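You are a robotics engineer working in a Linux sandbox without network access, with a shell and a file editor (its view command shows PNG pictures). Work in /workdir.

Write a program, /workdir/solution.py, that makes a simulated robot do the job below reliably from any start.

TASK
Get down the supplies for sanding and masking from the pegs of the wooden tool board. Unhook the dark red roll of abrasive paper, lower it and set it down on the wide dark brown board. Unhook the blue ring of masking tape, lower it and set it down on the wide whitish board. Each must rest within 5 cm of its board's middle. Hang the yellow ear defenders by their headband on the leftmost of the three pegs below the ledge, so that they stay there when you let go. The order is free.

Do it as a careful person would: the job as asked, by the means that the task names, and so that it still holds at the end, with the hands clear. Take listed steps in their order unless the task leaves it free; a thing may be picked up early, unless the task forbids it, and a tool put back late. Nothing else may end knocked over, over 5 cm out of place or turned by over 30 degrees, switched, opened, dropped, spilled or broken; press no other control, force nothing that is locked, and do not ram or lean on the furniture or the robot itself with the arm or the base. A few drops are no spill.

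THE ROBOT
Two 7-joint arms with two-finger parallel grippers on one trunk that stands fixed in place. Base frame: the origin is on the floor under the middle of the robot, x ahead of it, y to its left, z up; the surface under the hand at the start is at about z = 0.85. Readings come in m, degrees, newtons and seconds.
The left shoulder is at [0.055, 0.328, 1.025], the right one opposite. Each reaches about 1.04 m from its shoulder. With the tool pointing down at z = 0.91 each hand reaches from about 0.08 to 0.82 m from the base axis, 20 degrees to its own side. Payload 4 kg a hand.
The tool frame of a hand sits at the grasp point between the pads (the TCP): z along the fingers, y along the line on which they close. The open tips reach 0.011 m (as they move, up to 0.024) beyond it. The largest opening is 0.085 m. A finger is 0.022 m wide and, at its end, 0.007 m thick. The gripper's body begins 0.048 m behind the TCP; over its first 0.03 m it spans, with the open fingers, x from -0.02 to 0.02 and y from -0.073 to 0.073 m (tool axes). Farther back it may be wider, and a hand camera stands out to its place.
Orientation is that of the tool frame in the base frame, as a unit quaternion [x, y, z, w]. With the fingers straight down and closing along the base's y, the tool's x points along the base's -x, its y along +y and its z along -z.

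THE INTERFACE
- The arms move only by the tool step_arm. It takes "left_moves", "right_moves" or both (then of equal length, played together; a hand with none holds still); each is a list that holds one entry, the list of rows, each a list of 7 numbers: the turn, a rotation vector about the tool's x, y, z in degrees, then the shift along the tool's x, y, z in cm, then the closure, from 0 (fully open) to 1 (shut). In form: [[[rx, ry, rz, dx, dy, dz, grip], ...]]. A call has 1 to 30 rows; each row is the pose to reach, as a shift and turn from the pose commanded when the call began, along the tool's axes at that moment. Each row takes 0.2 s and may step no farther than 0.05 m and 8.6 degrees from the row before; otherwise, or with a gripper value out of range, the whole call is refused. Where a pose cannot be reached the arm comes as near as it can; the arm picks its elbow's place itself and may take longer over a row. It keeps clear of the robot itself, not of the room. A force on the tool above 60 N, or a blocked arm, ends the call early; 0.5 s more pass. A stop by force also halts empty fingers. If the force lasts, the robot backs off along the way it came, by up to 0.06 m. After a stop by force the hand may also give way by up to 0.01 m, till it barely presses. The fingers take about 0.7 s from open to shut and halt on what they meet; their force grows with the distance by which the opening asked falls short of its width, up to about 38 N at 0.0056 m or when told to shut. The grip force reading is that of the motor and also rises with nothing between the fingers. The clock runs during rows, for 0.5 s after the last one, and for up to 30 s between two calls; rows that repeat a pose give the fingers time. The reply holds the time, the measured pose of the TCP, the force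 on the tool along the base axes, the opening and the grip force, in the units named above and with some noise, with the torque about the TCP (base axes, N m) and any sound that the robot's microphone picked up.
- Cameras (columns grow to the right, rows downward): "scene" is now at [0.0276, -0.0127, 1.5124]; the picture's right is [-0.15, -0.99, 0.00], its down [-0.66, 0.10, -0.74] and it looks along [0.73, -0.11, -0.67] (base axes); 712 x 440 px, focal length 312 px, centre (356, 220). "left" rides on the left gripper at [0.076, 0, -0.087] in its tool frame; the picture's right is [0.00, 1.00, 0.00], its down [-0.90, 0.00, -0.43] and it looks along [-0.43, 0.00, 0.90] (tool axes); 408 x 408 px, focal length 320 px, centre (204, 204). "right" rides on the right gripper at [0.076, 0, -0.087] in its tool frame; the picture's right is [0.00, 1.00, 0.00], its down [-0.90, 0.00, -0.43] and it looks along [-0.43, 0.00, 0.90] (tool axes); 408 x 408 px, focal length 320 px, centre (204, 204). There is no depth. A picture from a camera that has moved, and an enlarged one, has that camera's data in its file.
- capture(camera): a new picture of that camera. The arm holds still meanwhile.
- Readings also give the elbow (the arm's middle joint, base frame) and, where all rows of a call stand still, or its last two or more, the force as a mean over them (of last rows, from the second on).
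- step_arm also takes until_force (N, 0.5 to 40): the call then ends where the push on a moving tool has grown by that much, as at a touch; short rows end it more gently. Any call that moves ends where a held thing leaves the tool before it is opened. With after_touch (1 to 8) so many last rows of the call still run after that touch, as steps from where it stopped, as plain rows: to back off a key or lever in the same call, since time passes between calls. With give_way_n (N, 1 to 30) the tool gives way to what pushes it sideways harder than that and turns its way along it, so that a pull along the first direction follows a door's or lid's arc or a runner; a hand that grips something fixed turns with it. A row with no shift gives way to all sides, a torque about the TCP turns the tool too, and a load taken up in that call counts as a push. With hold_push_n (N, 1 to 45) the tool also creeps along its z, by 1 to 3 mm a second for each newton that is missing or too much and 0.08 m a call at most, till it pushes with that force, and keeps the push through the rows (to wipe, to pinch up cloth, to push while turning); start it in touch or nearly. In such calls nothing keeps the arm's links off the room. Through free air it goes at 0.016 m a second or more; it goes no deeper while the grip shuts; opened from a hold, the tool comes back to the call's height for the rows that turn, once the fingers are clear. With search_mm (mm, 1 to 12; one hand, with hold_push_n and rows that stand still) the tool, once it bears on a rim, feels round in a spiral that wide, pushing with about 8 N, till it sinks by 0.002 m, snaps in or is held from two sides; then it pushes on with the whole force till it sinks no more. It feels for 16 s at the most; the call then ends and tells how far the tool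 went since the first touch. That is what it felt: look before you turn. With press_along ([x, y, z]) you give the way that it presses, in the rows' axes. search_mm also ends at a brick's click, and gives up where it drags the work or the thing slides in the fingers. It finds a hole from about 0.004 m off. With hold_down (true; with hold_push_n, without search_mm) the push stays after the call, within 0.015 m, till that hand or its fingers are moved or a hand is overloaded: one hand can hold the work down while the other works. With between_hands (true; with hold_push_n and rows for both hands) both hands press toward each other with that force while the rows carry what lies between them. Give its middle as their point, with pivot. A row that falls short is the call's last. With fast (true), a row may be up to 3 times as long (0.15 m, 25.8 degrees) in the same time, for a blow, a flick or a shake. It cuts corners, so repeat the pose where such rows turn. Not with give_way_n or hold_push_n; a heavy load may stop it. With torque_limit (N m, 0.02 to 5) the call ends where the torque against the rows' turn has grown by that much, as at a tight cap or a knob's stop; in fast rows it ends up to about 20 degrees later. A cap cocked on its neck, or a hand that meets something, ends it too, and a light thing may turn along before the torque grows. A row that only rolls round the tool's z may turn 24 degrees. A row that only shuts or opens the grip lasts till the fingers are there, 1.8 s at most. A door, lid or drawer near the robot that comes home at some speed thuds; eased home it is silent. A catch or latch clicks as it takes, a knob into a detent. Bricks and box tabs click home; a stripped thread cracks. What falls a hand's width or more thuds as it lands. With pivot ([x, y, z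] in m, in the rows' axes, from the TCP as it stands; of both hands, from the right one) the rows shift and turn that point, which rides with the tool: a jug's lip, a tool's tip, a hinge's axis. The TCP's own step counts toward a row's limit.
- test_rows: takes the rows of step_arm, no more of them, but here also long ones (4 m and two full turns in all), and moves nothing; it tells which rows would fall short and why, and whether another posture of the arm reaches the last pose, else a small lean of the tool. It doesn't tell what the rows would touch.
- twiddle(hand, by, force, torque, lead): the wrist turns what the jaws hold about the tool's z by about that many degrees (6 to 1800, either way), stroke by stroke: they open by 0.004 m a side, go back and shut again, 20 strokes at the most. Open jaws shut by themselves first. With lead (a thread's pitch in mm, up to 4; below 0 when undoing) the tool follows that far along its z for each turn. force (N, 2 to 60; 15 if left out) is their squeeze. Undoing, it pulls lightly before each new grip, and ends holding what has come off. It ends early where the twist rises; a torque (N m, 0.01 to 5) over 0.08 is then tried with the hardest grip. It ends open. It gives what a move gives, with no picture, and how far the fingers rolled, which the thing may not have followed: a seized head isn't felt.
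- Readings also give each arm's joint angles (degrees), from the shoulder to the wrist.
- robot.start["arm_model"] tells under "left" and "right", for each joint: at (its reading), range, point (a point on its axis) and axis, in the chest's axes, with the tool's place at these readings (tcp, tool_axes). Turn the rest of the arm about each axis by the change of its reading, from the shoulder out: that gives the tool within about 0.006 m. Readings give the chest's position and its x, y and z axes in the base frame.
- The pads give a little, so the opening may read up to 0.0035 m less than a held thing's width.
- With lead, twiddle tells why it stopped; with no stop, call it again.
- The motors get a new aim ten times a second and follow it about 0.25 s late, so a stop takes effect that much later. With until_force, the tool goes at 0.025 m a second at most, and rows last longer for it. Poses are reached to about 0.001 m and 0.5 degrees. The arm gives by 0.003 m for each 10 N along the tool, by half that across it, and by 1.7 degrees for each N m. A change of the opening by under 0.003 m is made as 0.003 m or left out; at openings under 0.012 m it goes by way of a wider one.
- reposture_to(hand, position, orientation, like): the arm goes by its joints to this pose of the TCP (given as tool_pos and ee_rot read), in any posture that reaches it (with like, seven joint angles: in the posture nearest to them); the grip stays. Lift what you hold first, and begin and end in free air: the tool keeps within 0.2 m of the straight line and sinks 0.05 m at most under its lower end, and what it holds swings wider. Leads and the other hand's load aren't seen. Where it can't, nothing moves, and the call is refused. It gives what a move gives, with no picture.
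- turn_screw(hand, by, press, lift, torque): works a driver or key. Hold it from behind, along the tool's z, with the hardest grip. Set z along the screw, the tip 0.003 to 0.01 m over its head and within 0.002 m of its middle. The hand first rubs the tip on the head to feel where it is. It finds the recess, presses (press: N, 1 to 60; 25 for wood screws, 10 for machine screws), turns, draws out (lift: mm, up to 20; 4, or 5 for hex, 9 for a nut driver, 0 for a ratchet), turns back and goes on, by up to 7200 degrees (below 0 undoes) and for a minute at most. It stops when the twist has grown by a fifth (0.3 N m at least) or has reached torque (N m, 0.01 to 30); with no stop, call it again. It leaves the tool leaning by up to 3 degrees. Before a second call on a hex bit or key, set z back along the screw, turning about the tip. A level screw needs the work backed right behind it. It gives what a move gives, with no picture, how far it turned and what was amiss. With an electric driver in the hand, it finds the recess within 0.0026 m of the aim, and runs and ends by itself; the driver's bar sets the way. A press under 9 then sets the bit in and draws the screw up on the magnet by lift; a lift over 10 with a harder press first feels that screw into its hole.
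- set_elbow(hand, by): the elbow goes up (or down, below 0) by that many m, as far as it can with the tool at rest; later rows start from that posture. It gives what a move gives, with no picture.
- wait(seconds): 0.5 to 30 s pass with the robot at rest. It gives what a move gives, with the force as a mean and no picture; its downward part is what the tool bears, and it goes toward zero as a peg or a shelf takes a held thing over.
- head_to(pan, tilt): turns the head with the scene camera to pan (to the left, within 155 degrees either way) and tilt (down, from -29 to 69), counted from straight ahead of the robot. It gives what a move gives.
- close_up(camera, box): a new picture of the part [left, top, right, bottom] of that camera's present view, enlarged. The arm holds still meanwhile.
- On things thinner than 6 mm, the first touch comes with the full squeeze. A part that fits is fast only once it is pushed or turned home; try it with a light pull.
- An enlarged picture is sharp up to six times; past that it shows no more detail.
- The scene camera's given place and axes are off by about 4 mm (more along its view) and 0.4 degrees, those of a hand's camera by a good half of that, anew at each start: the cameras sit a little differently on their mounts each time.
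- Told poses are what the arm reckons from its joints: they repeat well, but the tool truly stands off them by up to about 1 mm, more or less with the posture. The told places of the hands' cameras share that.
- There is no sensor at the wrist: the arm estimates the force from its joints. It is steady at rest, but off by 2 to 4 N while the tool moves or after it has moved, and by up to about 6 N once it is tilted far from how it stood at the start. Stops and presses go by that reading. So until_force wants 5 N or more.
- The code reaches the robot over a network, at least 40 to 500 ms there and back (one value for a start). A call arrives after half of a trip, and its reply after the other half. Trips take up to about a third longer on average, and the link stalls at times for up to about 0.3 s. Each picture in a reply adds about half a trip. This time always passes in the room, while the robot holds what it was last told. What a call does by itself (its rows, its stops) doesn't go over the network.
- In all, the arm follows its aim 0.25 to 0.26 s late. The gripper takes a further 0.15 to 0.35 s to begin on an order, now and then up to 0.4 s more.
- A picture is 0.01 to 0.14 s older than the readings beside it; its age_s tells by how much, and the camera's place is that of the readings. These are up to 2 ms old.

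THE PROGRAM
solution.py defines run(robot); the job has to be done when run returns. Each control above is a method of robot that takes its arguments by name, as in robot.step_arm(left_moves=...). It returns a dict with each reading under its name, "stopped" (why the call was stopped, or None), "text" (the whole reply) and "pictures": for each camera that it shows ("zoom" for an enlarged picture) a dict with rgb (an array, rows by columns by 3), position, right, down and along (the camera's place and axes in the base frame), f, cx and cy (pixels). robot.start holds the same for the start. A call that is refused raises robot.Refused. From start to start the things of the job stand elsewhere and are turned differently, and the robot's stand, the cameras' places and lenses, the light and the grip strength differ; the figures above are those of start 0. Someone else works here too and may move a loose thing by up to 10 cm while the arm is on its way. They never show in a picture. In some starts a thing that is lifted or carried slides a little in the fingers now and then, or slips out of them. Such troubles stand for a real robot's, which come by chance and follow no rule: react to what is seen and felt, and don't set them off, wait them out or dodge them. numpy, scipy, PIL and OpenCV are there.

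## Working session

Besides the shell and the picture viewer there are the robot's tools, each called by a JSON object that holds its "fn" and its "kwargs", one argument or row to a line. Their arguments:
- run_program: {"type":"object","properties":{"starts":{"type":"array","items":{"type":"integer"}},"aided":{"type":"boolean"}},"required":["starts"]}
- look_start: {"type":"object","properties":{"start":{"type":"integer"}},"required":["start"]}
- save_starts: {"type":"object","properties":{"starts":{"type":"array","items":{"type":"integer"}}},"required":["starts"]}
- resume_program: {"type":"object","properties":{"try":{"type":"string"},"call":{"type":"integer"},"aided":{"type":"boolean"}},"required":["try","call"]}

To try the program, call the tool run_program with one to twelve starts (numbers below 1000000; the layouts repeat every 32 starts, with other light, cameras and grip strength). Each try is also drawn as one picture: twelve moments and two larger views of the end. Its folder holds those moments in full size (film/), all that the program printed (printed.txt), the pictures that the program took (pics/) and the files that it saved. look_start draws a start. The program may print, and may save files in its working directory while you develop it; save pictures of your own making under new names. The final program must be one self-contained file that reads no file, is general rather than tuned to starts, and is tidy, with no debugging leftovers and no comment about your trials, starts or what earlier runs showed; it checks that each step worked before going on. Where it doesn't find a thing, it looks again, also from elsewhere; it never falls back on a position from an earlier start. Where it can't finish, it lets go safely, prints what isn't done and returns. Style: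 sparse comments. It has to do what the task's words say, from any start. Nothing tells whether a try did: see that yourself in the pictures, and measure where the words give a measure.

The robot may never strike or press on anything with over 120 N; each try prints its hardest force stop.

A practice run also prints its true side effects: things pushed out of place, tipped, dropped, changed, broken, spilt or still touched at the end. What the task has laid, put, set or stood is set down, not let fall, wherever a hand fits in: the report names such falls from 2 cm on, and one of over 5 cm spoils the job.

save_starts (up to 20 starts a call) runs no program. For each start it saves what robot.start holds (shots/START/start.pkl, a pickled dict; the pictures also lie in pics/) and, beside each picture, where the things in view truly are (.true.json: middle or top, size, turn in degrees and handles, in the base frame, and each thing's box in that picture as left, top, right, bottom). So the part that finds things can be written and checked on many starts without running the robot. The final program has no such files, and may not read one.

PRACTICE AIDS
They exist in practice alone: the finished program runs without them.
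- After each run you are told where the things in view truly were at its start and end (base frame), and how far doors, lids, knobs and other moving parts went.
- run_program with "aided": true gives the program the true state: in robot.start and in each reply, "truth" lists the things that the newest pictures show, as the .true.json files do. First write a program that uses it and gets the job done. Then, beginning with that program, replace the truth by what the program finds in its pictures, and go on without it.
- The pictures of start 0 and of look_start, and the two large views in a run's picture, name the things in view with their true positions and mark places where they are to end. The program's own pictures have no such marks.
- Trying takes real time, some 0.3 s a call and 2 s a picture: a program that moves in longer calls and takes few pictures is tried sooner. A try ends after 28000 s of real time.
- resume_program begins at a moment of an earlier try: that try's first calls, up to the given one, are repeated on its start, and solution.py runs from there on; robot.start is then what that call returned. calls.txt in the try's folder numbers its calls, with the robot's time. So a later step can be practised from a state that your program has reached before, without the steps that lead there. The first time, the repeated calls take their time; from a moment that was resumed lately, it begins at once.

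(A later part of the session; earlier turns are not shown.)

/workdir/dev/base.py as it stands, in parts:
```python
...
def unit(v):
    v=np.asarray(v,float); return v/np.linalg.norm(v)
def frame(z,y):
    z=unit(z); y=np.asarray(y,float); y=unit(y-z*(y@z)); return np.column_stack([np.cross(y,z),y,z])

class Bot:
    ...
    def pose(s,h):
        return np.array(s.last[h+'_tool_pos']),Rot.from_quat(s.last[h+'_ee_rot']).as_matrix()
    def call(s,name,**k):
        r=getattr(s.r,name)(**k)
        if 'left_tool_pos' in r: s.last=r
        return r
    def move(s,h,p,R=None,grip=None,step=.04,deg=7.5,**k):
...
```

{"fn": "run_program", "kwargs": {
  "starts": [0],
  "aided": true
}}

```text
start 0: the program ran to its end; ended at 24 s after 21 calls; force stops 0; side effects: none; picture: runs/003_start0/film.png
truly, at the start (base frame, m): abrasive roll middle [0.92, -0.25, 1.207], turned -78.0 degrees; walnut board middle [0.491, -0.449, 0.861], turned 93.0 degrees; masking tape middle [0.922, 0.0, 1.194], turned -103.0 degrees; ash board middle [0.521, -0.177, 0.86], turned -86.0 degrees; ear defenders middle [0.316, 0.128, 0.891], turned -11.0 degrees; left peg top [0.96, 0.0, 1.229], turned -90.0 degrees; walnut offcut middle [0.33, 0.32, 0.862], turned -90.0 degrees; walnut block middle [0.43, 0.38, 0.867], turned -96.0 degrees; drill guard middle [0.602, 0.502, 1.189], turned to 0.0 degrees (shut 0.0, open 100.0); ash offcut middle [0.265, 0.29, 0.862], turned -60.0 degrees; drill chuck middle [0.65, 0.5, 1.192], turned to 0.0 degrees (shut 0.0, open 360.0); ash block middle [0.45, 0.52, 0.867], turned -82.0 degrees; left dowel middle [0.57, 0.2, 0.898], slid to 0.0 (shut 0.0, open 0.014); drill quill middle [0.65, 0.5, 1.284], slid to -0.0 (shut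 0.0, open 0.06); dowelled rail middle [0.57, 0.13, 0.87], turned -90.0 degrees; drill feed lever middle [0.674, 0.422, 1.376], turned to -0.0 degrees (shut 0.0, open 100.0)
truly, at the end (base frame, m): abrasive roll middle [0.92, -0.25, 1.207], turned -78.0 degrees; walnut board middle [0.491, -0.449, 0.861], turned 93.0 degrees; masking tape middle [0.922, 0.0, 1.194], turned -103.0 degrees; ash board middle [0.521, -0.177, 0.86], turned -86.0 degrees; ear defenders middle [0.316, 0.128, 0.891], turned -11.0 degrees; left peg top [0.96, 0.0, 1.229], turned -90.0 degrees; spring clamp middle [0.97, -0.336, 1.372], turned -90.0 degrees; ash offcut middle [0.265, 0.29, 0.862], turned -60.0 degrees; walnut offcut middle [0.33, 0.32, 0.862], turned -90.0 degrees; left dowel middle [0.57, 0.2, 0.898], slid to 0.0 (shut 0.0, open 0.014); dowelled rail middle [0.57, 0.13, 0.87], turned -90.0 degrees; walnut block middle [0.43, 0.38, 0.867], turned -96.0 degrees; right dowel middle [0.57, 0.06, 0.898], slid to 0.0 (shut 0.0, open 0.014); wire brush middle [0.948, -0.58, 1.38], turned -93.0 degrees; lid middle [0.9, -0.6, 1.013], turned -90.0 degrees; oil bottle middle [0.9, -0.48, 0.944], turned -90.0 degrees
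truly, parts that move: drill guard turns from 0 (shut) to 100 (open) degrees: 0 at the start, 0 to 0 on the way, 0 at the end; drill chuck turns from 0 (shut) to 360 (open) degrees: 0 at the start, 0 to 0 on the way, 0 at the end; left dowel slides from 0 (shut) to 14 (open) mm: 0 at the start, 0 to 0 on the way, 0 at the end; drill quill slides from 0 (shut) to 60 (open) mm: -0 at the start, -0 to -0 on the way, -0 at the end; drill feed lever turns from 0 (shut) to 100 (open) degrees: -0 at the start, -0 to -0 on the way, -0 at the end; right dowel slides from 0 (shut) to 14 (open) mm: 0 at the start, 0 to 0 on the way, 0 at the end
ere)', 'right hand would fall short': 'row 1 (row 1: joint 1, 5 at its end (1 is at the shoulder); short by 0.309 m and 0.0 degrees; no clear posture reaches the last pose from here)', 'truth': [{'name': 'abrasive roll', 'centre': [0.92, -0.25, 1.207], 'size': [0.1, 0.1, 0.036], 'yaw': -78.0, 'tilt': 87, 'foot_top_z': [1.147, 1.268]}, {'name': 'walnut board', 'centre': [0.491, -0.449, 0.861], 'size': [0.24, 0.11, 0.022], 'yaw': 93.0, 'tilt': 0, 'foot_top_z': [0.85, 0.872]}, {'name': 'masking tape', 'centre': [0.922, 0.0, 1.194], 'size': [0.112, 0.112, 0.025], 'yaw': -103.0, 'tilt': 83, 'foot_top_z': [1.13, 1.259]}, {'name': 'ash board', 'centre': [0.521, -0.177, 0.86], 'size': [0.24, 0.11, 0.02], 'yaw': -86.0, 'tilt': 0, 'foot_top_z': [0.85, 0.87]}, {'name': 'ear defenders', 'centre': [0.316, 0.128, 0.891], 'size': [0.126, 0.191, 0.082], 'yaw': -11.0, 'tilt': 0, 'foot_top_z': [0.85, 0.932], 'handles': [[0.334, 0.216, 0.867]]}, {'name': 'left peg', 'top': [0.96, 0.0, 1.229], 'size': [0.01, 0.076], 'yaw': -90.0}, {'name': 'spring clamp', 'centre': [0.97, -0.336, 1.372], 'size': [0.152, 0.043, 0.023], 'yaw': -90.0, 'tilt': 2, 'foot_top_z': [1.359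, 1.386], 'handles': [[0.948, -0.3, 1.371]]}, {'name': 'ash offcut', 'centre': [0.265, 0.29, 0.862], 'size': [0.07, 0.04, 0.025], 'yaw': -60.0, 'tilt': 0, 'foot_top_z': [0.85, 0.875]}, {'name': 'walnut offcut', 'centre': [0.33, 0.32, 0.862], 'size': [0.09, 0.04, 0.025], 'yaw': -90.0, 'tilt': 0, 'foot_top_z': [0.85, 0.875]}, {'name': 'lid', 'centre': [0.9, -0.48, 1.033], 'size': [0.032, 0.032, 0.016], 'yaw': -90.0, 'tilt': 0, 'foot_top_z': [1.025, 1.041]}, {'name': 'left dowel', 'centre': [0.57, 0.2, 0.898], 'moves': 'slides', 'axis': [0.0, 0.0, -1.0], 'now': 0.0, 'shut_open': [0.0, 0.014]}, {'name': 'dowelled rail', 'centre': [0.57, 0.13, 0.87], 'size': [0.24, 0.055, 0.04], 'yaw': -90.0, 'tilt': 0, 'foot_top_z': [0.85, 0.89]}, {'name': 'walnut block', 'centre': [0.43, 0.38, 0.867], 'size': [0.11, 0.06, 0.035], 'yaw': -96.0, 'tilt': 0, 'foot_top_z': [0.85, 0.885]}, {'name': 'right dowel', 'centre': [0.57, 0.06, 0.898], 'moves': 'slides', 'axis': [0.0, 0.0, -1.0], 'now': 0.0, 'shut_open': [0.0, 0.014]}, {'name': 'wire brush', 'centre': [0.948, -0.58, 1.38], 'size': [0.266, 0.03, 0.04], 'yaw': -93.0, 'tilt': 0, 'foot_top_z': [1.36, 1.4], 'handles': [[0.952, -0.504, 1.393]]}, {'name': 'lid', 'centre': [0.9, -0.6, 1.013], 'size': [0.03, 0.03, 0.016], 'yaw': -90.0, 'tilt': 0, 'foot_top_z': [1.005, 1.021]}], 'pictures': {}}
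```

```bash
cd /workdir/runs/003_start0; ls . pics film; cut -c1-400 printed.txt; cat calls.txt | cut -c1-200
```

```text
.:
calls.txt
film
film.png
pics
printed.txt
solution.py

film:
00_0s.png
01_0s.png
02_5s.png
03_5s.png
04_11s.png
05_11s.png
06_16s.png
07_16s.png
08_21s.png
09_21s.png
10_24s.png
11_24s.png

pics:
000_left.json
000_left.png
000_right.json
000_right.png
000_scene.json
000_scene.png
001_zoom.json
001_zoom.png
002_zoom.json
002_zoom.png
004_right.json
004_right.png
007_right.json
007_right.png
010_right.json
010_right.png
012_right.json
012_right.png
013_zoom.json
013_zoom.png
016_right.json
016_right.png
017_zoom.json
017_zoom.png
019_left.json
019_left.png
020_zoom.json
020_zoom.png
023_left.json
023_left.png
dict_keys(['stopped', 'text', '2.97 times; it has an f, cx and cy of its own', 'truth', 'pictures']) 2.97 times; it has an f, cx and cy of its own {'position': array([ 0.0276, -0.0127,  1.5124]), 'right': array([-0.1497, -0.9887,  0.    ]), 'down': array([-0.6615,  0.1001, -0.7432]), 'along': array([ 0.7348, -0.1112, -0.669 ]), 'f': 924.7, 'cx': 284.8, 'cy': 620.5, 'age_s': 0.031} (440, 712, 3)
right [ 0.6197 -0.2504  1.1997] [-104.2, -52.1, -74.4, 130.2, -150.7, 56.0, -73.4] [1.8, -2.3, -1.0] 0.0853 [0.1331, -0.0019, 1.278] []
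t: 4.8
left_tool_pos: [0.3742, 0.3358, 1.1298]
left_ee_rot: [0.0, 1.0, 0.0, 0.002]
left_force: [0.1, 1.0, -0.1]
left_moment: [-0.16, 0.06, -0.09]
left_gripper_width: 0.0853
left_finger_force: 0.1
left_joint angles: [-106.5, -14.6, -83.3, 89.8, -14.6, 91.7, -157.0]
left_elbow: [0.0811, 0.2189, 1.4299]
right_tool_pos: [0.6197, -0.2504, 1.1997]
right_ee_rot: [0.001, 0.707, -0.002, 0.707]
right_force: [1.8, -2.3, -1.0]
right_moment: [-0.25, -0.52, 0.16]
right_gripper_width: 0.0853
right_finger_force: 0.0
right_joint angles: [-104.2, -52.1, -74.4, 130.2, -150.7, 56.0, -73.4]
right_elbow: [0.1331, -0.0019, 1.278]
right joints allow a turn about the tool's z of: [140.0, -350.0]
chest position: [-0.0001, 0.0, 1.0247]
chest axes: [[1.0, 0.0, 0.0], [0.0, 1.0, 0.0], [0.0, 0.0, 1.0]]
head pan, tilt: [-8.6, 42.0]
right [ 0.7804 -0.2504  1.1989] [-124.5, -58.0, -89.6, 103.9, -155.3, 46.9, -80.4] [0.8, -1.7, -0.1] 0.0853 [0.254, -0.0259, 1.242] []
right [ 0.8004 -0.3593  1.2302] [-151.2, -33.4, -125.5, 99.1, -152.5, 43.3, -138.9] [1.7, -4.3, 0.4] 0.0853 [0.259, -0.203, 1.3732] []
STOP None t: 13.0
left_tool_pos: [0.3742, 0.3358, 1.1298]
left_ee_rot: [0.0, 1.0, 0.0, 0.001]
left_force: [0.8, 0.8, 0.0]
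left_moment: [-0.07, 0.12, -0.1]
left_gripper_width: 0.0853
left_finger_force: 0.1
left_joint angles: [-106.6, -14.7, -83.3, 89.8, -14.6, 91.8, -157.0]
left_elbow: [0.082, 0.219, 1.4299]
right_tool_pos: [0.8446, -0.3867, 1.2291]
right_ee_rot: [0.348, 0.617, 0.615, 0.346]
right_force: [-1.2, -1.0, -1.2]
right_moment: [-0.21, -0.74, -0.26]
right_gripper_width: 0.0853
right_finger_force: 0.1
right_joint angles: [-175.1, -55.2, -110.7, 70.2, -140.4, 88.3, -175.5]
right_elbow: [0.407, -0.286, 1.26]
right hand out of reach, approached as far as the arm can: row 5 (row 5: joint 1, 7 at its end (1 is at the shoulder); short by 0.006 m and 4.0 degrees)
right joints allow a turn about the tool's z of: [0.0, -360.0]
chest position: [-0.0001, 0.0, 1.0247]
chest axes: [[1.0, 0.0001, 0.0], [-0.0001, 1.0, 0.0], [0.0, 0.0, 1.0]]
head pan, tilt: [-8.6, 42.0]
right [ 0.8446 -0.3867  1.2291] [-175.1, -55.2, -110.7, 70.2, -140.4, 88.3, -175.5] [-1.2, -1.0, -1.2] 0.0853 [0.407, -0.286, 1.26] []
taken
right [ 0.8506 -0.4192  1.2305] [-140.3, -55.5, -100.9, 81.6, -164.5, 11.6, -159.4] [2.4, -1.8, -3.0] 0.0853 [0.3209, -0.0959, 1.2579] []
left [0.33   0.1699 1.0497] [-86.0, -38.3, -69.3, 103.0, -35.4, 91.9, -159.7] [1.1, 3.7, 0.8] 0.0853 [0.032, 0.066, 1.3509] []
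left [0.3601 0.1703 0.9996] [-120.8, -47.1, -99.0, 87.3, -36.1, 110.0, -156.1] [0.6, 1.6, 2.8] 0.0853 [0.2089, 0.0549, 1.306] []
t: 23.3
left_tool_pos: [0.36, 0.1703, 0.9998]
left_ee_rot: [-0.002, 0.973, -0.002, -0.23]
left_force: [0.3, 1.8, 2.1]
left_moment: [-0.22, -0.14, 0.13]
left_gripper_width: 0.0853
left_finger_force: 0.1
left_joint angles: [-120.6, -47.0, -98.8, 87.5, -36.2, 109.9, -156.1]
left_elbow: [0.2082, 0.0552, 1.307]
right_tool_pos: [0.8508, -0.4195, 1.2306]
right_ee_rot: [0.6, 0.373, 0.373, 0.601]
right_force: [2.6, -2.8, -1.3]
right_moment: [-0.25, -0.32, 0.24]
right_gripper_width: 0.0853
right_finger_force: 0.0
right_joint angles: [-140.3, -55.6, -100.8, 81.6, -164.6, 11.5, -159.4]
right_elbow: [0.321, -0.0962, 1.257]
chest position: [-0.0001, 0.0, 1.0247]
chest axes: [[1.0, 0.0, 0.0], [0.0, 1.0, 0.0], [0.0, 0.0, 1.0]]
head pan, tilt: [-0.1, 20.0] []
{'stopped': None, 'text': 'right hand would fall short: row 1 (row 1: joint 1, 5 at its end (1 is at the shoulder); short by 0.309 m and 0.0 degrees; no clear posture reaches the last pose from here)', 'right hand would fall short': 'row 1 (row 1: joint 1, 5 at its end (1 is at the shoulder); short by 0.309 m and 0.0 degrees; no clear posture reaches the last pose from here)', 'truth': [{'name': '
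1 0.2 s close_up
2 0.6 s close_up
3 4.8 s step_arm
4 5.0 s capture
5 7.1 s step_arm
6 7.3 s capture
7 10.6 s step_arm
8 10.9 s capture
9 13.0 s step_arm
10 13.3 s capture
11 13.7 s close_up
12 16.3 s step_arm
13 16.6 s capture
14 17.0 s close_up
15 19.0 s step_arm
16 19.3 s capture
17 19.7 s close_up
18 21.4 s step_arm
19 21.6 s capture
20 23.3 s head_to
21 23.5 s test_rows
```

```bash
cd /workdir; cat > dev/mont.py <<'EOF'
import sys
from PIL import Image, ImageDraw
def mont(files,out,cols=3,h=408):
    ims=[Image.open(f).convert('RGB') for f in files]
    ims=[i.resize((round(i.width*h/i.height),h)) for i in ims]
    rows=[ims[i:i+cols] for i in range(0,len(ims),cols)]
    W=max(sum(i.width for i in r) for r in rows)
    M=Image.new('RGB',(W,h*len(rows))); D=ImageDraw.Draw(M); k=0
    for j,r in enumerate(rows):
        x=0
        for i in r:
            M.paste(i,(x,j*h)); D.text((x+3,j*h+3),'/'.join(files[k].split('/')[-3::2]),fill=(0,255,0)); x+=i.width; k+=1
    M.save(out)
if __name__=='__main__':
    mont(sys.argv[4:],sys.argv[1],int(sys.argv[2]),int(sys.argv[3]))
EOF
P=runs/003_start0/pics; python3 dev/mont.py tmp/a.png 2 440 $P/001_zoom.png $P/002_zoom.png; python3 dev/mont.py tmp/b.png 3 450 $P/004_right.png $P/007_right.png $P/010_right.png $P/012_right.png $P/013_zoom.png $P/016_right.png $P/019_left.png $P/020_zoom.png $P/023_left.png; file $P/*.png | cut -c1-100
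```

```text
bash: file: command not found
```

View /workdir/tmp/a.png

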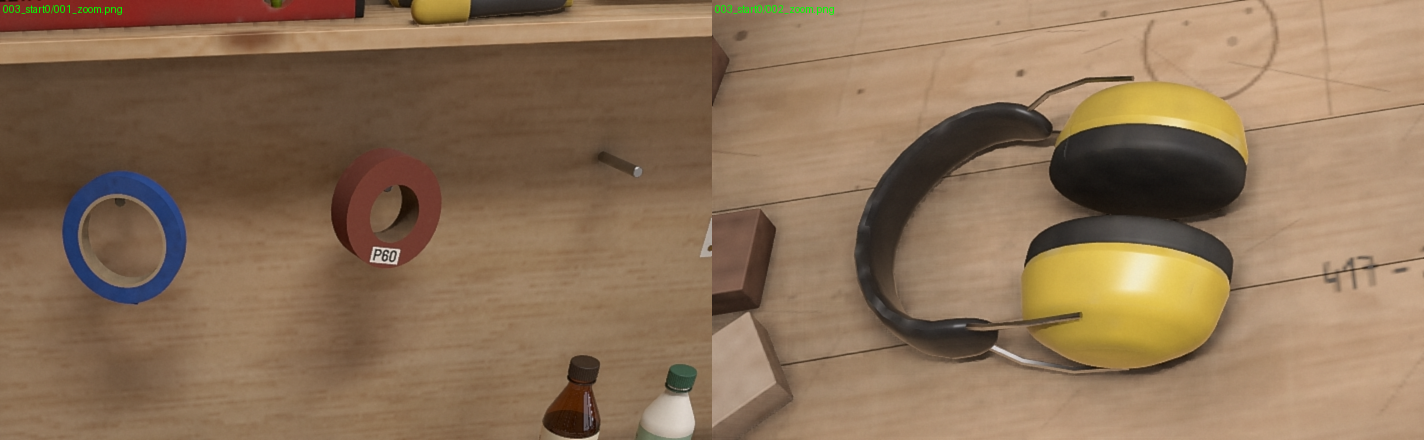

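View /workdir/tmp/b.png

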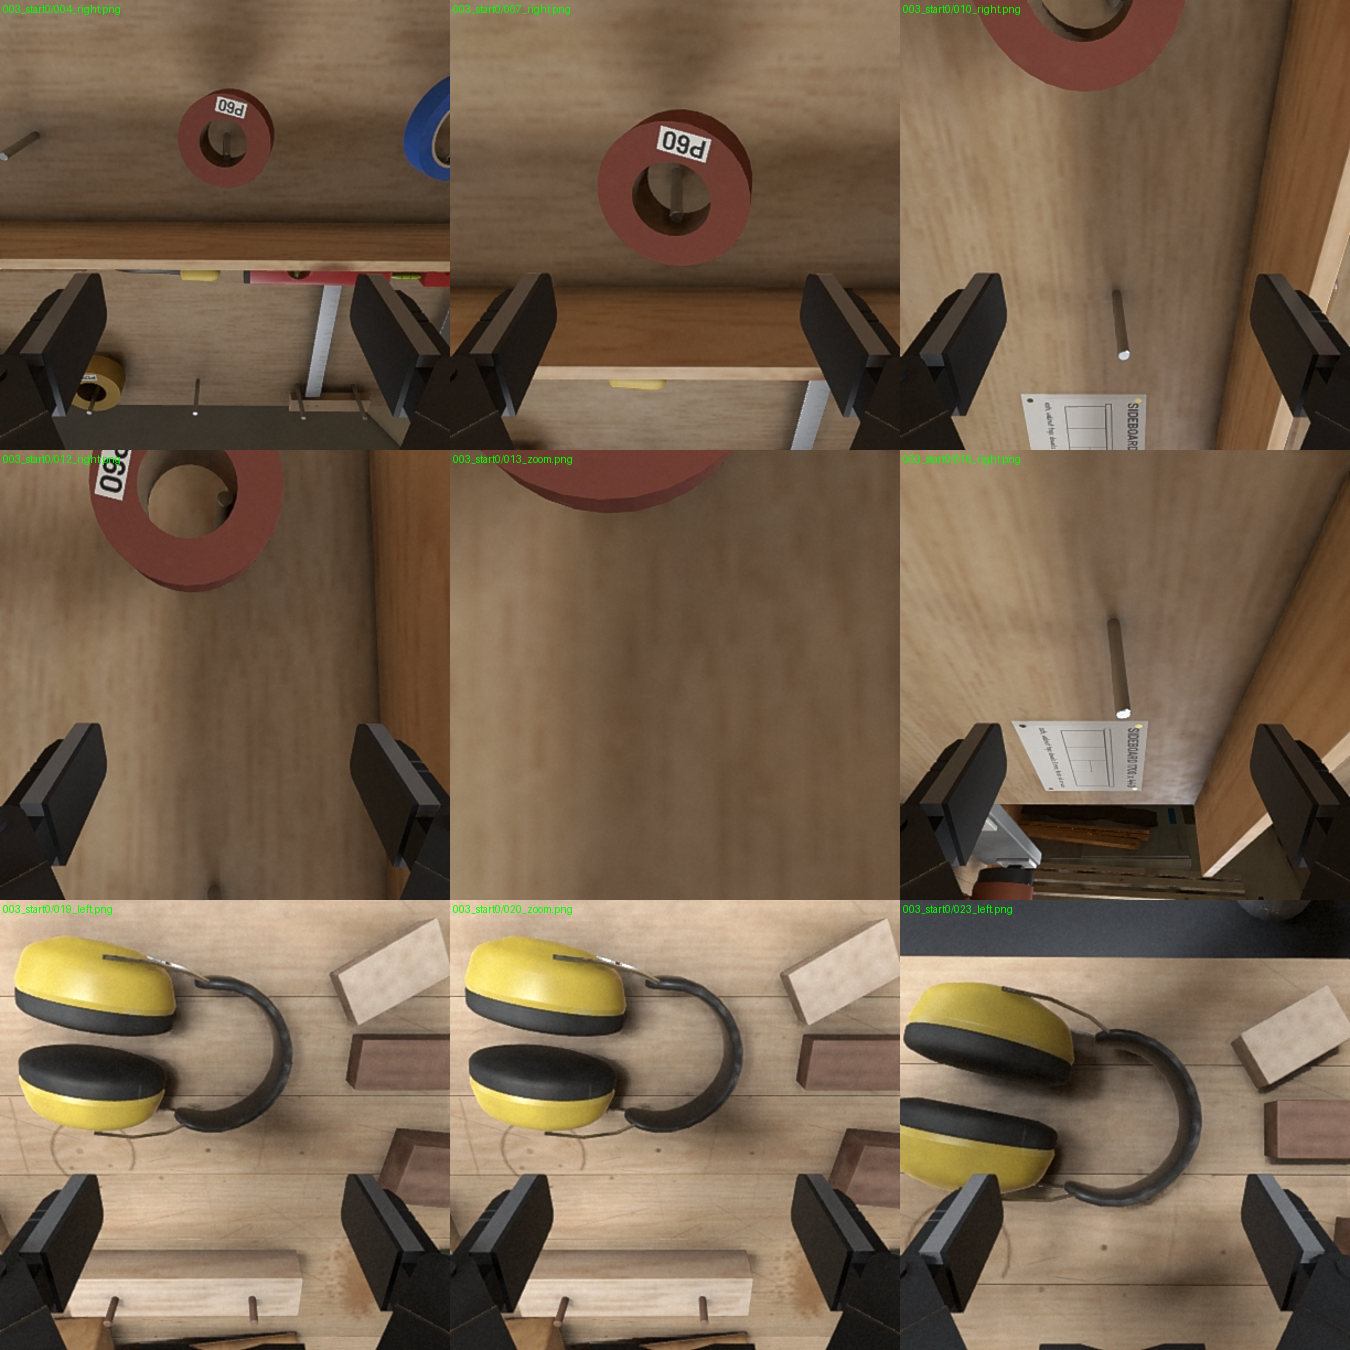

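View /workdir/runs/003_start0/film.png

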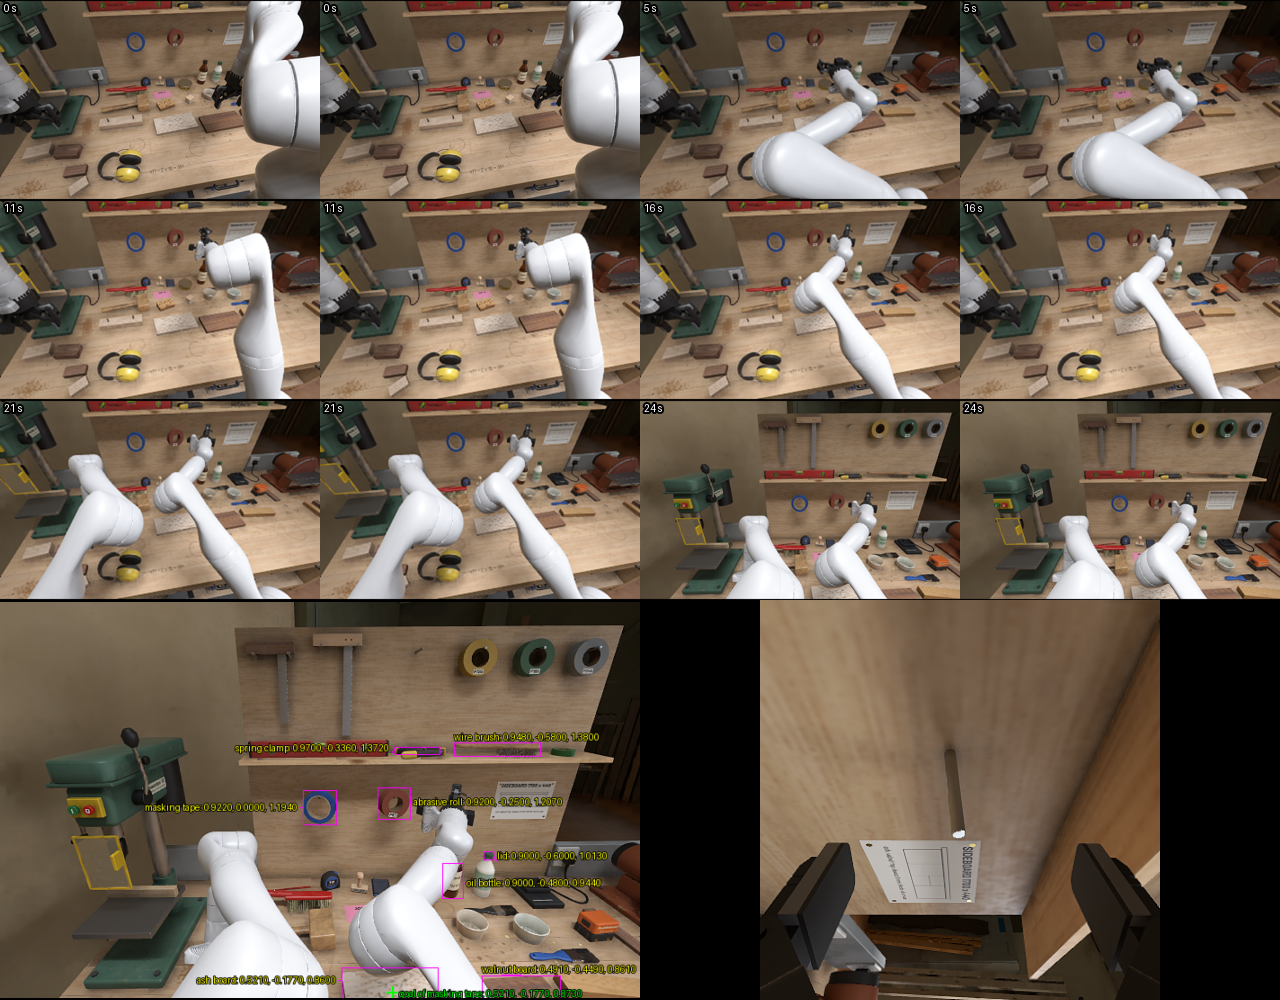

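```bash
cd /workdir; cat > dev/util.py <<'EOF'
import json, numpy as np
from PIL import Image
def load(path):
    d=json.load(open(path.replace('.png','.json')))
    d={k:(np.array(v) if isinstance(v,list) else v) for k,v in d.items()}
    d['rgb']=np.array(Image.open(path).convert('RGB')); return d
def ray(p,u,v):
    d=p['along']+p['right']*(u-p['cx'])/p['f']+p['down']*(v-p['cy'])/p['f']; return d/np.linalg.norm(d)
def tri(L):
    A=np.zeros((3,3));b=np.zeros(3)
    for p,u,v in L:
        d=ray(p,u,v);M=np.eye(3)-np.outer(d,d);A+=M;b+=M@p['position']
    x=np.linalg.solve(A,b)
    return x,[np.linalg.norm(np.cross(x-p['position'],ray(p,u,v))) for p,u,v in L]
EOF
python3 -c "
import sys; sys.path.insert(0,'dev')
from util import *
np.set_printoptions(precision=4,suppress=True)
P='runs/003_start0/pics/'
a,b,c,z,s7=[load(P+n+'.png') for n in ['004_right','010_right','016_right','001_zoom','007_right']]
k=408/450
print(tri([(a,3*k,157*k),(b,224*k,355*k),(c,223*k,263*k),(z,638,172)]))
print(tri([(a,38*k,134*k),(b,217*k,292*k),(c,213*k,170*k),(z,601,156)]))
print(tri([(a,226*k,162*k),(s7,227*k,217*k),(z,387,187)]))
# ledge front lower edge
def hit(p,u,v,ax,val):
    d=ray(p,u,v); return p['position']+d*(val-p['position'][ax])/d[ax]
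for zz in (1.33,1.34,1.35): print(hit(a,200*k,259*k,2,zz),hit(s7,200*k,367*k,2,zz),hit(a,200*k,222*k,2,zz),hit(s7,200*k,288*k,2,zz))
import pickle
m=pickle.load(open('shots/0/start.pkl','rb'))['arm_model']['left']
P=np.array(m['point']);A=np.array(m['axis'])
for i in range(6):
    n=np.cross(A[i],A[i+1]); print(i,(P[i+1]-P[i])@n/np.linalg.norm(n),np.linalg.norm(P[i+1]-P[i]))
"

```

```text
(array([ 0.9283, -0.5016,  1.2294]), [np.float64(0.0024939715456143365), np.float64(0.0014964313958741881), np.float64(0.002483212701464766), np.float64(0.005393802687860061)])
(array([ 1.0168, -0.5034,  1.221 ]), [np.float64(0.0026548657278886115), np.float64(0.0017278095828133675), np.float64(0.003114569301000249), np.float64(0.004840708285808739)])
(array([ 0.932 , -0.2483,  1.231 ]), [np.float64(0.0018005790964919326), np.float64(0.001224941605951183), np.float64(0.0007045518843348271)])
[ 0.8777 -0.2779  1.33  ] [ 0.8847 -0.2681  1.33  ] [ 0.9768 -0.2843  1.33  ] [ 0.9834 -0.2744  1.33  ]
[ 0.8944 -0.2793  1.34  ] [ 0.8938 -0.2689  1.34  ] [ 0.9983 -0.286   1.34  ] [ 0.9973 -0.2755  1.34  ]
[ 0.9111 -0.2806  1.35  ] [ 0.903  -0.2698  1.35  ] [ 1.0198 -0.2876  1.35  ] [ 1.0113 -0.2767  1.35  ]
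0 2.0129793368730466e-05 0.1285099996109252
1 1.4449729941786733e-05 0.21052743289177303
2 -5.3141918479951293e-05 0.2104292280078982
3 -4.531078036856182e-05 0.20846620829285498
4 -4.0319324509733204e-05 0.10599740562862849
5 2.9426055953620053e-05 0.16740050776506024
```

```bash
cd /workdir; python3 -c "
import pickle,numpy as np
from scipy.spatial.transform import Rotation as Rot
np.set_printoptions(precision=4,suppress=True)
for s in (0,7):
  for h in ('left','right'):
    m=pickle.load(open(f'shots/{s}/start.pkl','rb'))['arm_model'][h]
    P=np.array(m['point']+[m['tcp']]);A=np.array(m['axis']);T=np.array(m['tool_axes']).T
    for i in range(7):
        R=Rot.from_rotvec(-np.radians(m['at'][i])*A[i]/np.linalg.norm(A[i])).as_matrix()
        P[i+1:]=(P[i+1:]-P[i])@R.T+P[i];A[i+1:]=A[i+1:]@R.T;T=R@T
    print(h);print(np.c_[P[:7],A]);print(P[7],T)
"

```

```text
left
[[ 0.06    0.33   -0.1284  0.      0.     -1.    ]
 [ 0.06    0.3353 -0.     -0.0001  1.      0.    ]
 [ 0.06    0.3418  0.2104  0.      0.      1.    ]
 [ 0.0601  0.3354  0.4208  0.      1.     -0.0001]
 [ 0.0601  0.329   0.6291  0.0001  0.0001  1.    ]
 [ 0.0601  0.3289  0.7351  0.      1.     -0.0001]
 [ 0.0602  0.3287  0.9025  0.0001  0.0001  1.    ]]
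[0.0602 0.3288 1.0446] [[-1.      0.      0.0001]
 [-0.     -1.      0.0001]
 [ 0.0001  0.0001  1.    ]]
right
[[ 0.06   -0.33   -0.1284  0.      0.      1.    ]
 [ 0.06   -0.3354  0.     -0.      1.      0.    ]
 [ 0.06   -0.3418  0.2104 -0.     -0.     -1.    ]
 [ 0.0601 -0.3354  0.4208  0.      1.     -0.    ]
 [ 0.06   -0.3291  0.6291 -0.0001 -0.0001 -1.    ]
 [ 0.0601 -0.3289  0.7351  0.0002  1.     -0.    ]
 [ 0.0601 -0.3287  0.9025 -0.0001 -0.0001 -1.    ]]
[ 0.0601 -0.3287  1.0446] [[-1.     -0.0002  0.0001]
 [ 0.0002 -1.      0.0001]
 [ 0.0001  0.0001  1.    ]]
left
[[ 0.06    0.33   -0.1284  0.      0.     -1.    ]
 [ 0.06    0.3353  0.     -0.      1.      0.    ]
 [ 0.06    0.3418  0.2103 -0.     -0.      1.    ]
 [ 0.06    0.3354  0.4208 -0.      1.      0.    ]
 [ 0.06    0.329   0.6292 -0.     -0.      1.    ]
 [ 0.06    0.3288  0.7351  0.      1.      0.    ]
 [ 0.06    0.3287  0.9026 -0.0001  0.      1.    ]]
[0.0599 0.3288 1.0446] [[-1.     -0.0001 -0.0001]
 [ 0.0001 -1.      0.    ]
 [-0.0001  0.      1.    ]]
right
[[ 0.06   -0.33   -0.1284  0.      0.      1.    ]
 [ 0.06   -0.3354 -0.      0.      1.      0.    ]
 [ 0.06   -0.3418  0.2104  0.0001  0.     -1.    ]
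 [ 0.06   -0.3354  0.4207  0.      1.      0.0001]
 [ 0.06   -0.329   0.6292  0.0001  0.0001 -1.    ]
 [ 0.0599 -0.3288  0.7352  0.0001  1.      0.0001]
 [ 0.06   -0.3286  0.9027  0.      0.0001 -1.    ]]
[ 0.0599 -0.3287  1.0447] [[-1.     -0.0001 -0.    ]
 [ 0.0001 -1.     -0.0001]
 [-0.     -0.0001  1.    ]]
```

```bash
cd /workdir; cat > dev/kin.py <<'EOF'
def rot_z(a):
    c, s, o, i = np.cos(a), np.sin(a), np.zeros_like(a), np.ones_like(a)
    return np.moveaxis(np.array([[c, -s, o], [s, c, o], [o, o, i]]), (0, 1), (-2, -1))

def rot_y(a):
    c, s, o, i = np.cos(a), np.sin(a), np.zeros_like(a), np.ones_like(a)
    return np.moveaxis(np.array([[c, o, s], [o, i, o], [-s, o, c]]), (0, 1), (-2, -1))

def euler_zyz(R, flip):
    b = np.arccos(np.clip(R[..., 2, 2], -1, 1)) * flip
    a = np.arctan2(flip * R[..., 1, 2], flip * R[..., 0, 2])
    c = np.arctan2(flip * R[..., 2, 1], -flip * R[..., 2, 0])
    return a, b, c

class Arm:
    def __init__(self, model, chest):
        points = np.array(model['point'] + [model['tcp']], float)
        axes = np.array(model['axis'], float)
        tool = np.array(model['tool_axes'], float).T
        for i, at in enumerate(model['at']):
            R = Rot.from_rotvec(-np.radians(at) * unit(axes[i])).as_matrix()
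            points[i + 1:] = (points[i + 1:] - points[i]) @ R.T + points[i]
            axes[i + 1:] = axes[i + 1:] @ R.T
            tool = R @ tool
        self.points = points + chest
        self.tool = tool
        self.sign = np.sign([axes[i, 1 if i % 2 else 2] for i in range(7)])
        self.low, self.high = np.array(model['range'], float).T
        self.shoulder = np.array([*self.points[0, :2], self.points[1, 2]])
        self.upper, self.fore, self.hand = np.diff(self.points[[1, 3, 5, 7], 2])

    def forward(self, q):
        a = np.radians(np.atleast_2d(q)) * self.sign
        R = np.eye(3)
        p = np.tile(self.points[0], (len(a), 1))
        places = []
        for i in range(7):
            R = R @ (rot_y if i % 2 else rot_z)(a[:, i])
            p = p + R @ (self.points[i + 1] - self.points[i])
            places.append(p)
        return places[2], places[4], places[6], R @ self.tool

    def postures(self, p, R, swivel=np.radians(np.arange(-100, 101, 5.0))):
        line = p - self.hand * R[:, 2] - self.shoulder
        d = np.linalg.norm(line)
        if d > self.upper + self.fore - 0.004 or d < 0.2:
            return np.zeros((0, 7))
        n = line / d
        up = unit(np.array([0, 0, 1.]) - n * n[2])
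        along = (d * d + self.upper ** 2 - self.fore ** 2) / (2 * d)
        out = np.outer(np.cos(swivel), up) + np.outer(np.sin(swivel), np.cross(n, up))
        elbow = n * along + out * np.sqrt(self.upper ** 2 - along ** 2)
        u, f = elbow / self.upper, (line - elbow) / self.fore
        y = np.cross(u, f)
        y /= np.linalg.norm(y, axis=1, keepdims=True)
        R3 = np.stack([np.cross(y, u), y, u], -1)
        bend = np.arccos(np.clip((u * f).sum(1), -1, 1))
        wrist = np.swapaxes(R3 @ rot_y(bend), 1, 2) @ R @ self.tool.T
        q = np.concatenate([np.column_stack([*euler_zyz(R3, a), bend, *euler_zyz(wrist, b)])
                            for a in (1, -1) for b in (1, -1)])
        q = np.degrees(q) * self.sign
        return q[((q > self.low + 3) & (q < self.high - 3)).all(1)]
EOF
cat dev/base.py dev/kin.py > solution.py; cat >> solution.py <<'EOF'
def run(robot):
    b=Bot(robot)
    arms={h:Arm(robot.start['arm_model'][h],np.array(robot.start['chest position'])) for h in('left','right')}
    def go(h,p,R,pref=np.zeros(7),w=np.array([1,0,1,0,1,0,1])):
        p=np.array(p,float)
        Q=arms[h].postures(p,R); q=Q[np.argmin((((Q-pref)*w)**2).sum(1))]
        t=b.last['t']
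        try:
            r=b.call('reposture_to',hand=h,position=p.tolist(),orientation=Rot.from_matrix(R).as_quat().tolist(),like=q.tolist())
        except robot.Refused as e:
            print('REFUSED',e); return
        b.cmd[h]=(p,R)
        print(h,'asked',np.round(q,1),'got',r[h+'_joint angles'],'dt',r['t']-t,r[h+'_tool_pos'],p,np.round(arms[h].forward(r[h+'_joint angles'])[2],4),r['stopped'],r[h+'_force'])
        print([k for k in r if k not in robot.start], np.degrees(Rot.from_matrix(R.T@b.pose(h)[1]).magnitude()))
    go('right',[.40,-.335,1.13],frame([0,0,-1],[0,-1,0]))
    go('left',[.40,.335,1.13],frame([0,0,-1],[0,-1,0]))
    robot.capture(camera='scene')
    go('right',[.72,-.25,1.2],frame([1,0,0],[0,-1,0]))
    robot.capture(camera='scene')
    robot.capture(camera='right')
    b.move('right',[.82,-.25,1.2])
    robot.capture(camera='right')
    b.move('right',[.82,-.5,1.2])
    robot.capture(camera='right')
    go('right',[.88,-.45,1.2],frame([1,.7,0],[0,-1,0]))
    robot.capture(camera='right')
    go('right',[.86,-.40,1.22],frame([1,-.4,0],[0,0,1]))
    robot.capture(camera='right')
    go('right',[.86,-.36,1.22],frame([1,.4,0],[0,0,-1]))
    robot.capture(camera='right')
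    go('right',[.82,-.12,1.2],frame([1,.3,0],[0,-1,0]))
    robot.capture(camera='right')
    go('right',[.45,-.335,1.13],frame([0,0,-1],[0,-1,0]))
    go('left',[.32,.14,1.05],frame([0,0,-1],[0,-1,0]))
    robot.capture(camera='left')
    go('left',[.32,.16,.99],frame([.43,0,-.9],[0,-1,0]))
    robot.capture(camera='left')
    go('left',[.38,.16,.99],frame([-.3,0,-.9],[0,-1,0]))
    robot.capture(camera='left')
    go('left',[.33,.24,.99],frame([0,-.3,-.9],[1,0,0]))
    robot.capture(camera='left')
    go('left',[.32,.08,1.0],frame([0,.3,-.9],[-1,0,0]))
    robot.capture(camera='left')
    robot.capture(camera='scene')
EOF
```

```text
(no output)
```

{"fn": "run_program", "kwargs": {
  "starts": [0]
}}

```text
start 0: the program ran to its end; ended at 83 s after 30 calls; force stops 0; side effects: none; picture: runs/004_start0/film.png
truly, at the start (base frame, m): abrasive roll middle [0.92, -0.25, 1.207], turned -78.0 degrees; walnut board middle [0.491, -0.449, 0.861], turned 93.0 degrees; masking tape middle [0.922, 0.0, 1.194], turned -103.0 degrees; ash board middle [0.521, -0.177, 0.86], turned -86.0 degrees; ear defenders middle [0.316, 0.128, 0.891], turned -11.0 degrees; left peg top [0.96, 0.0, 1.229], turned -90.0 degrees; walnut offcut middle [0.33, 0.32, 0.862], turned -90.0 degrees; walnut block middle [0.43, 0.38, 0.867], turned -96.0 degrees; drill guard middle [0.602, 0.502, 1.189], turned to 0.0 degrees (shut 0.0, open 100.0); ash offcut middle [0.265, 0.29, 0.862], turned -60.0 degrees; drill chuck middle [0.65, 0.5, 1.192], turned to 0.0 degrees (shut 0.0, open 360.0); ash block middle [0.45, 0.52, 0.867], turned -82.0 degrees; left dowel middle [0.57, 0.2, 0.898], slid to 0.0 (shut 0.0, open 0.014); drill quill middle [0.65, 0.5,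 1.284], slid to -0.0 (shut 0.0, open 0.06); dowelled rail middle [0.57, 0.13, 0.87], turned -90.0 degrees; drill feed lever middle [0.674, 0.422, 1.376], turned to -0.0 degrees (shut 0.0, open 100.0)
truly, at the end (base frame, m): abrasive roll middle [0.92, -0.25, 1.207], turned 74.0 degrees; walnut board middle [0.491, -0.449, 0.861], turned 93.0 degrees; masking tape middle [0.922, 0.0, 1.194], turned -103.0 degrees; ash board middle [0.521, -0.177, 0.86], turned -86.0 degrees; ear defenders middle [0.385, 0.124, 0.891], turned -10.0 degrees; left peg top [0.96, 0.0, 1.229], turned -90.0 degrees; ash offcut middle [0.265, 0.29, 0.862], turned -60.0 degrees; walnut offcut middle [0.33, 0.32, 0.862], turned -90.0 degrees; dowelled rail middle [0.57, 0.13, 0.87], turned -90.0 degrees; left dowel middle [0.57, 0.2, 0.898], slid to 0.0 (shut 0.0, open 0.014); walnut block middle [0.43, 0.38, 0.867], turned -96.0 degrees; left bench drawer middle [0.429, 0.215, 0.695], slid to 0.0 (shut 0.0, open 0.36); felt polishing block middle [0.7, -0.32, 0.871], turned -57.0 degrees; sanding block middle [0.68, -0.15, 0.865], turned -73.0 degrees; oil dish middle [0.72, -0.47, 0.873], turned -90.0 degrees; wooden mallet middle [0.7, 0.11, 0.88], turned -87.0 degrees
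truly, parts that move: drill guard turns from 0 (shut) to 100 (open) degrees: 0 at the start, 0 to 0 on the way, 0 at the end; drill chuck turns from 0 (shut) to 360 (open) degrees: 0 at the start, 0 to 0 on the way, 0 at the end; left dowel slides from 0 (shut) to 14 (open) mm: 0 at the start, 0 to 0 on the way, 0 at the end; drill quill slides from 0 (shut) to 60 (open) mm: -0 at the start, -0 to -0 on the way, -0 at the end; drill feed lever turns from 0 (shut) to 100 (open) degrees: -0 at the start, -0 to -0 on the way, -0 at the end; left bench drawer slides from 0 (shut) to 360 (open) mm: 0 at the start, 0 to 0 on the way, 0 at the end
 -0.4998  1.2006] [-27.4, 32.7, -10.1, 92.5, 32.4, -37.3, -21.3] [0.2, -3.1, -2.1] 0.0853 [0.259, -0.4389, 1.379] []
right asked [-16.7  55.3  29.7  51.6  62.3 -75.4 -77.8] got [-17.0, 54.1, 28.2, 52.5, 63.6, -74.8, -77.3] dt 4.199999999999996 [0.8799, -0.4503, 1.1999] [ 0.88 -0.45  1.2 ] [[ 0.8799 -0.4498  1.2004]] None [-0.3, -2.7, -1.2]
[] 0.11971669591091218
right asked [ 41.3  56.1  77.2  84.1   9.9 -16.4  26.3] got [42.9, 54.4, 77.8, 85.9, 10.1, -16.6, 27.7] dt 6.600000000000001 [0.8597, -0.3997, 1.2196] [ 0.86 -0.4   1.22] [[ 0.8598 -0.3994  1.2192]] None [3.1, -2.1, -0.4]
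[] 0.25656010351110414
right asked [-50.7  59.7 -80.3  79.9   6.9  -5.  -38.6] got [-49.4, 61.7, -80.4, 78.4, 4.2, -4.8, -34.0] dt 8.600000000000001 [0.8597, -0.3606, 1.2201] [ 0.86 -0.36  1.22] [[ 0.8596 -0.3608  1.2198]] None [0.3, -2.0, -1.5]
[] 0.16688756548397995
right asked [  8.9  32.2  -8.8  93.4   0.6 -35.2   4.2] got [8.9, 32.4, -8.3, 93.1, 1.5, -35.2, 2.9] dt 4.5 [0.82, -0.1198, 1.2002] [ 0.82 -0.12  1.2 ] [[ 0.8203 -0.1209  1.2003]] None [0.4, -3.3, -1.9]
[] 0.39674977475091405
right asked [-0.7 10.4  0.  79.4  0.  90.2  0.7] got [-1.4, 10.2, -0.4, 79.7, -0.1, 89.9, 0.9] dt 7.600000000000001 [0.4499, -0.3351, 1.13] [ 0.45  -0.335  1.13 ] [[ 0.4498 -0.3351  1.1299]] None [2.3, 0.9, -0.8]
[] 0.3969552168879038
left asked [ 36.1   2.7   0.  103.1  -0.   74.2 -36.1] got [28.4, 2.9, -7.9, 102.9, 0.4, 74.1, -36.6] dt 2.8999999999999986 [0.3199, 0.1395, 1.05] [0.32 0.14 1.05] [[0.3205 0.1398 1.05  ]] None [1.6, 0.6, 0.1]
[] 0.25623408857393887
left asked [-24.6 -18.7 -59.8 130.3  -1.7  38.4 -35.7] got [-26.0, -16.6, -60.8, 129.0, 0.5, 38.3, -36.6] dt 3.9000000000000057 [0.3198, 0.16, 0.9901] [0.32 0.16 0.99] [[0.3197 0.1604 0.9897]] None [0.3, 0.4, -0.1]
[] 0.11473335354193746
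left asked [ 14.5  23.3 -11.   91.1  -3.5  82.7 -24.3] got [14.4, 23.7, -11.1, 90.7, -3.3, 82.8, -24.2] dt 3.5999999999999943 [0.3805, 0.1597, 0.9899] [0.38 0.16 0.99] [[0.3803 0.1594 0.9899]] None [1.5, 3.2, 1.3]
[] 0.09409914734396015
left asked [-1.700e+00  1.000e-01 -0.000e+00  1.209e+02 -2.110e+01  6.130e+01
 -7.770e+01] got [0.7, 0.0, 2.6, 120.9, -21.0, 61.4, -77.6] dt 4.0 [0.33, 0.2399, 0.9904] [0.33 0.24 0.99] [[0.3302 0.2402 0.9903]] None [1.9, 2.9, 1.9]
[] 0.08899525897379114
left asked [ 36.4  21.6 -23.6  93.2  17.8  83.6  25.7] got [35.9, 22.2, -24.2, 92.7, 18.1, 83.4, 25.7] dt 6.5 [0.3199, 0.0801, 0.9998] [0.32 0.08 1.  ] [[0.3197 0.0795 1.0001]] None [1.3, 1.1, 0.0]
[] 0.23069186957606697
```

```bash
cd /workdir; head -8 runs/004_start0/printed.txt; P=runs/004_start0/pics; ls $P | grep png | tr '\n' ' '; python3 dev/mont.py tmp/b.png 4 408 $(ls $P/*_right.png $P/*_left.png| grep -v 000_ | sort)
```

```text
right asked [-0.8  3.5 -0.  87.4  0.  89.1  0.8] got [-5.7, 3.5, -5.0, 87.5, 0.4, 88.8, 0.6] dt 8.3 [0.4001, -0.3354, 1.1299] [ 0.4   -0.335  1.13 ] [[ 0.3999 -0.3355  1.1298]] None [2.3, 0.3, 1.2]
[] 0.25623408857393887
left asked [-0.8  3.5 -0.  87.4 -0.  89.1  0.8] got [-3.6, 3.6, -2.4, 87.4, -0.1, 89.1, 1.1] dt 9.0 [0.3996, 0.3353, 1.1298] [0.4   0.335 1.13 ] [[0.3996 0.3357 1.1297]] None [0.1, 0.4, 2.3]
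[] 0.25623408857393887
right asked [ 12.9  19.1  -0.  116.  -17.9 -46.5  12.5] got [14.3, 18.9, 2.2, 116.1, -17.2, -46.0, 11.2] dt 8.099999999999998 [0.7198, -0.25, 1.1995] [ 0.72 -0.25  1.2 ] [[ 0.7196 -0.2509  1.1997]] None [-1.4, -2.5, -2.7]
[] 0.22921742682830604
right [ 0.8205 -0.25    1.2007] [10.7, 29.5, 1.2, 97.6, -16.0, -37.9, 11.9] [1.1, -1.9, -0.8] 0.0853 [0.2649, -0.2969, 1.3911] []
right [ 0.8197 -0.4998  1.2006] [-27.4, 32.7, -10.1, 92.5, 32.4, -37.3, -21.3] [0.2, -3.1, -2.1] 0.0853 [0.259, -0.4389, 1.379] []
000_left.png 000_right.png 000_scene.png 005_scene.png 008_scene.png 009_right.png 011_right.png 013_right.png 016_right.png 019_right.png 022_right.png 024_right.png 028_left.png 031_left.png 033_left.png 036_left.png 039_left.png 040_scene.png 
```

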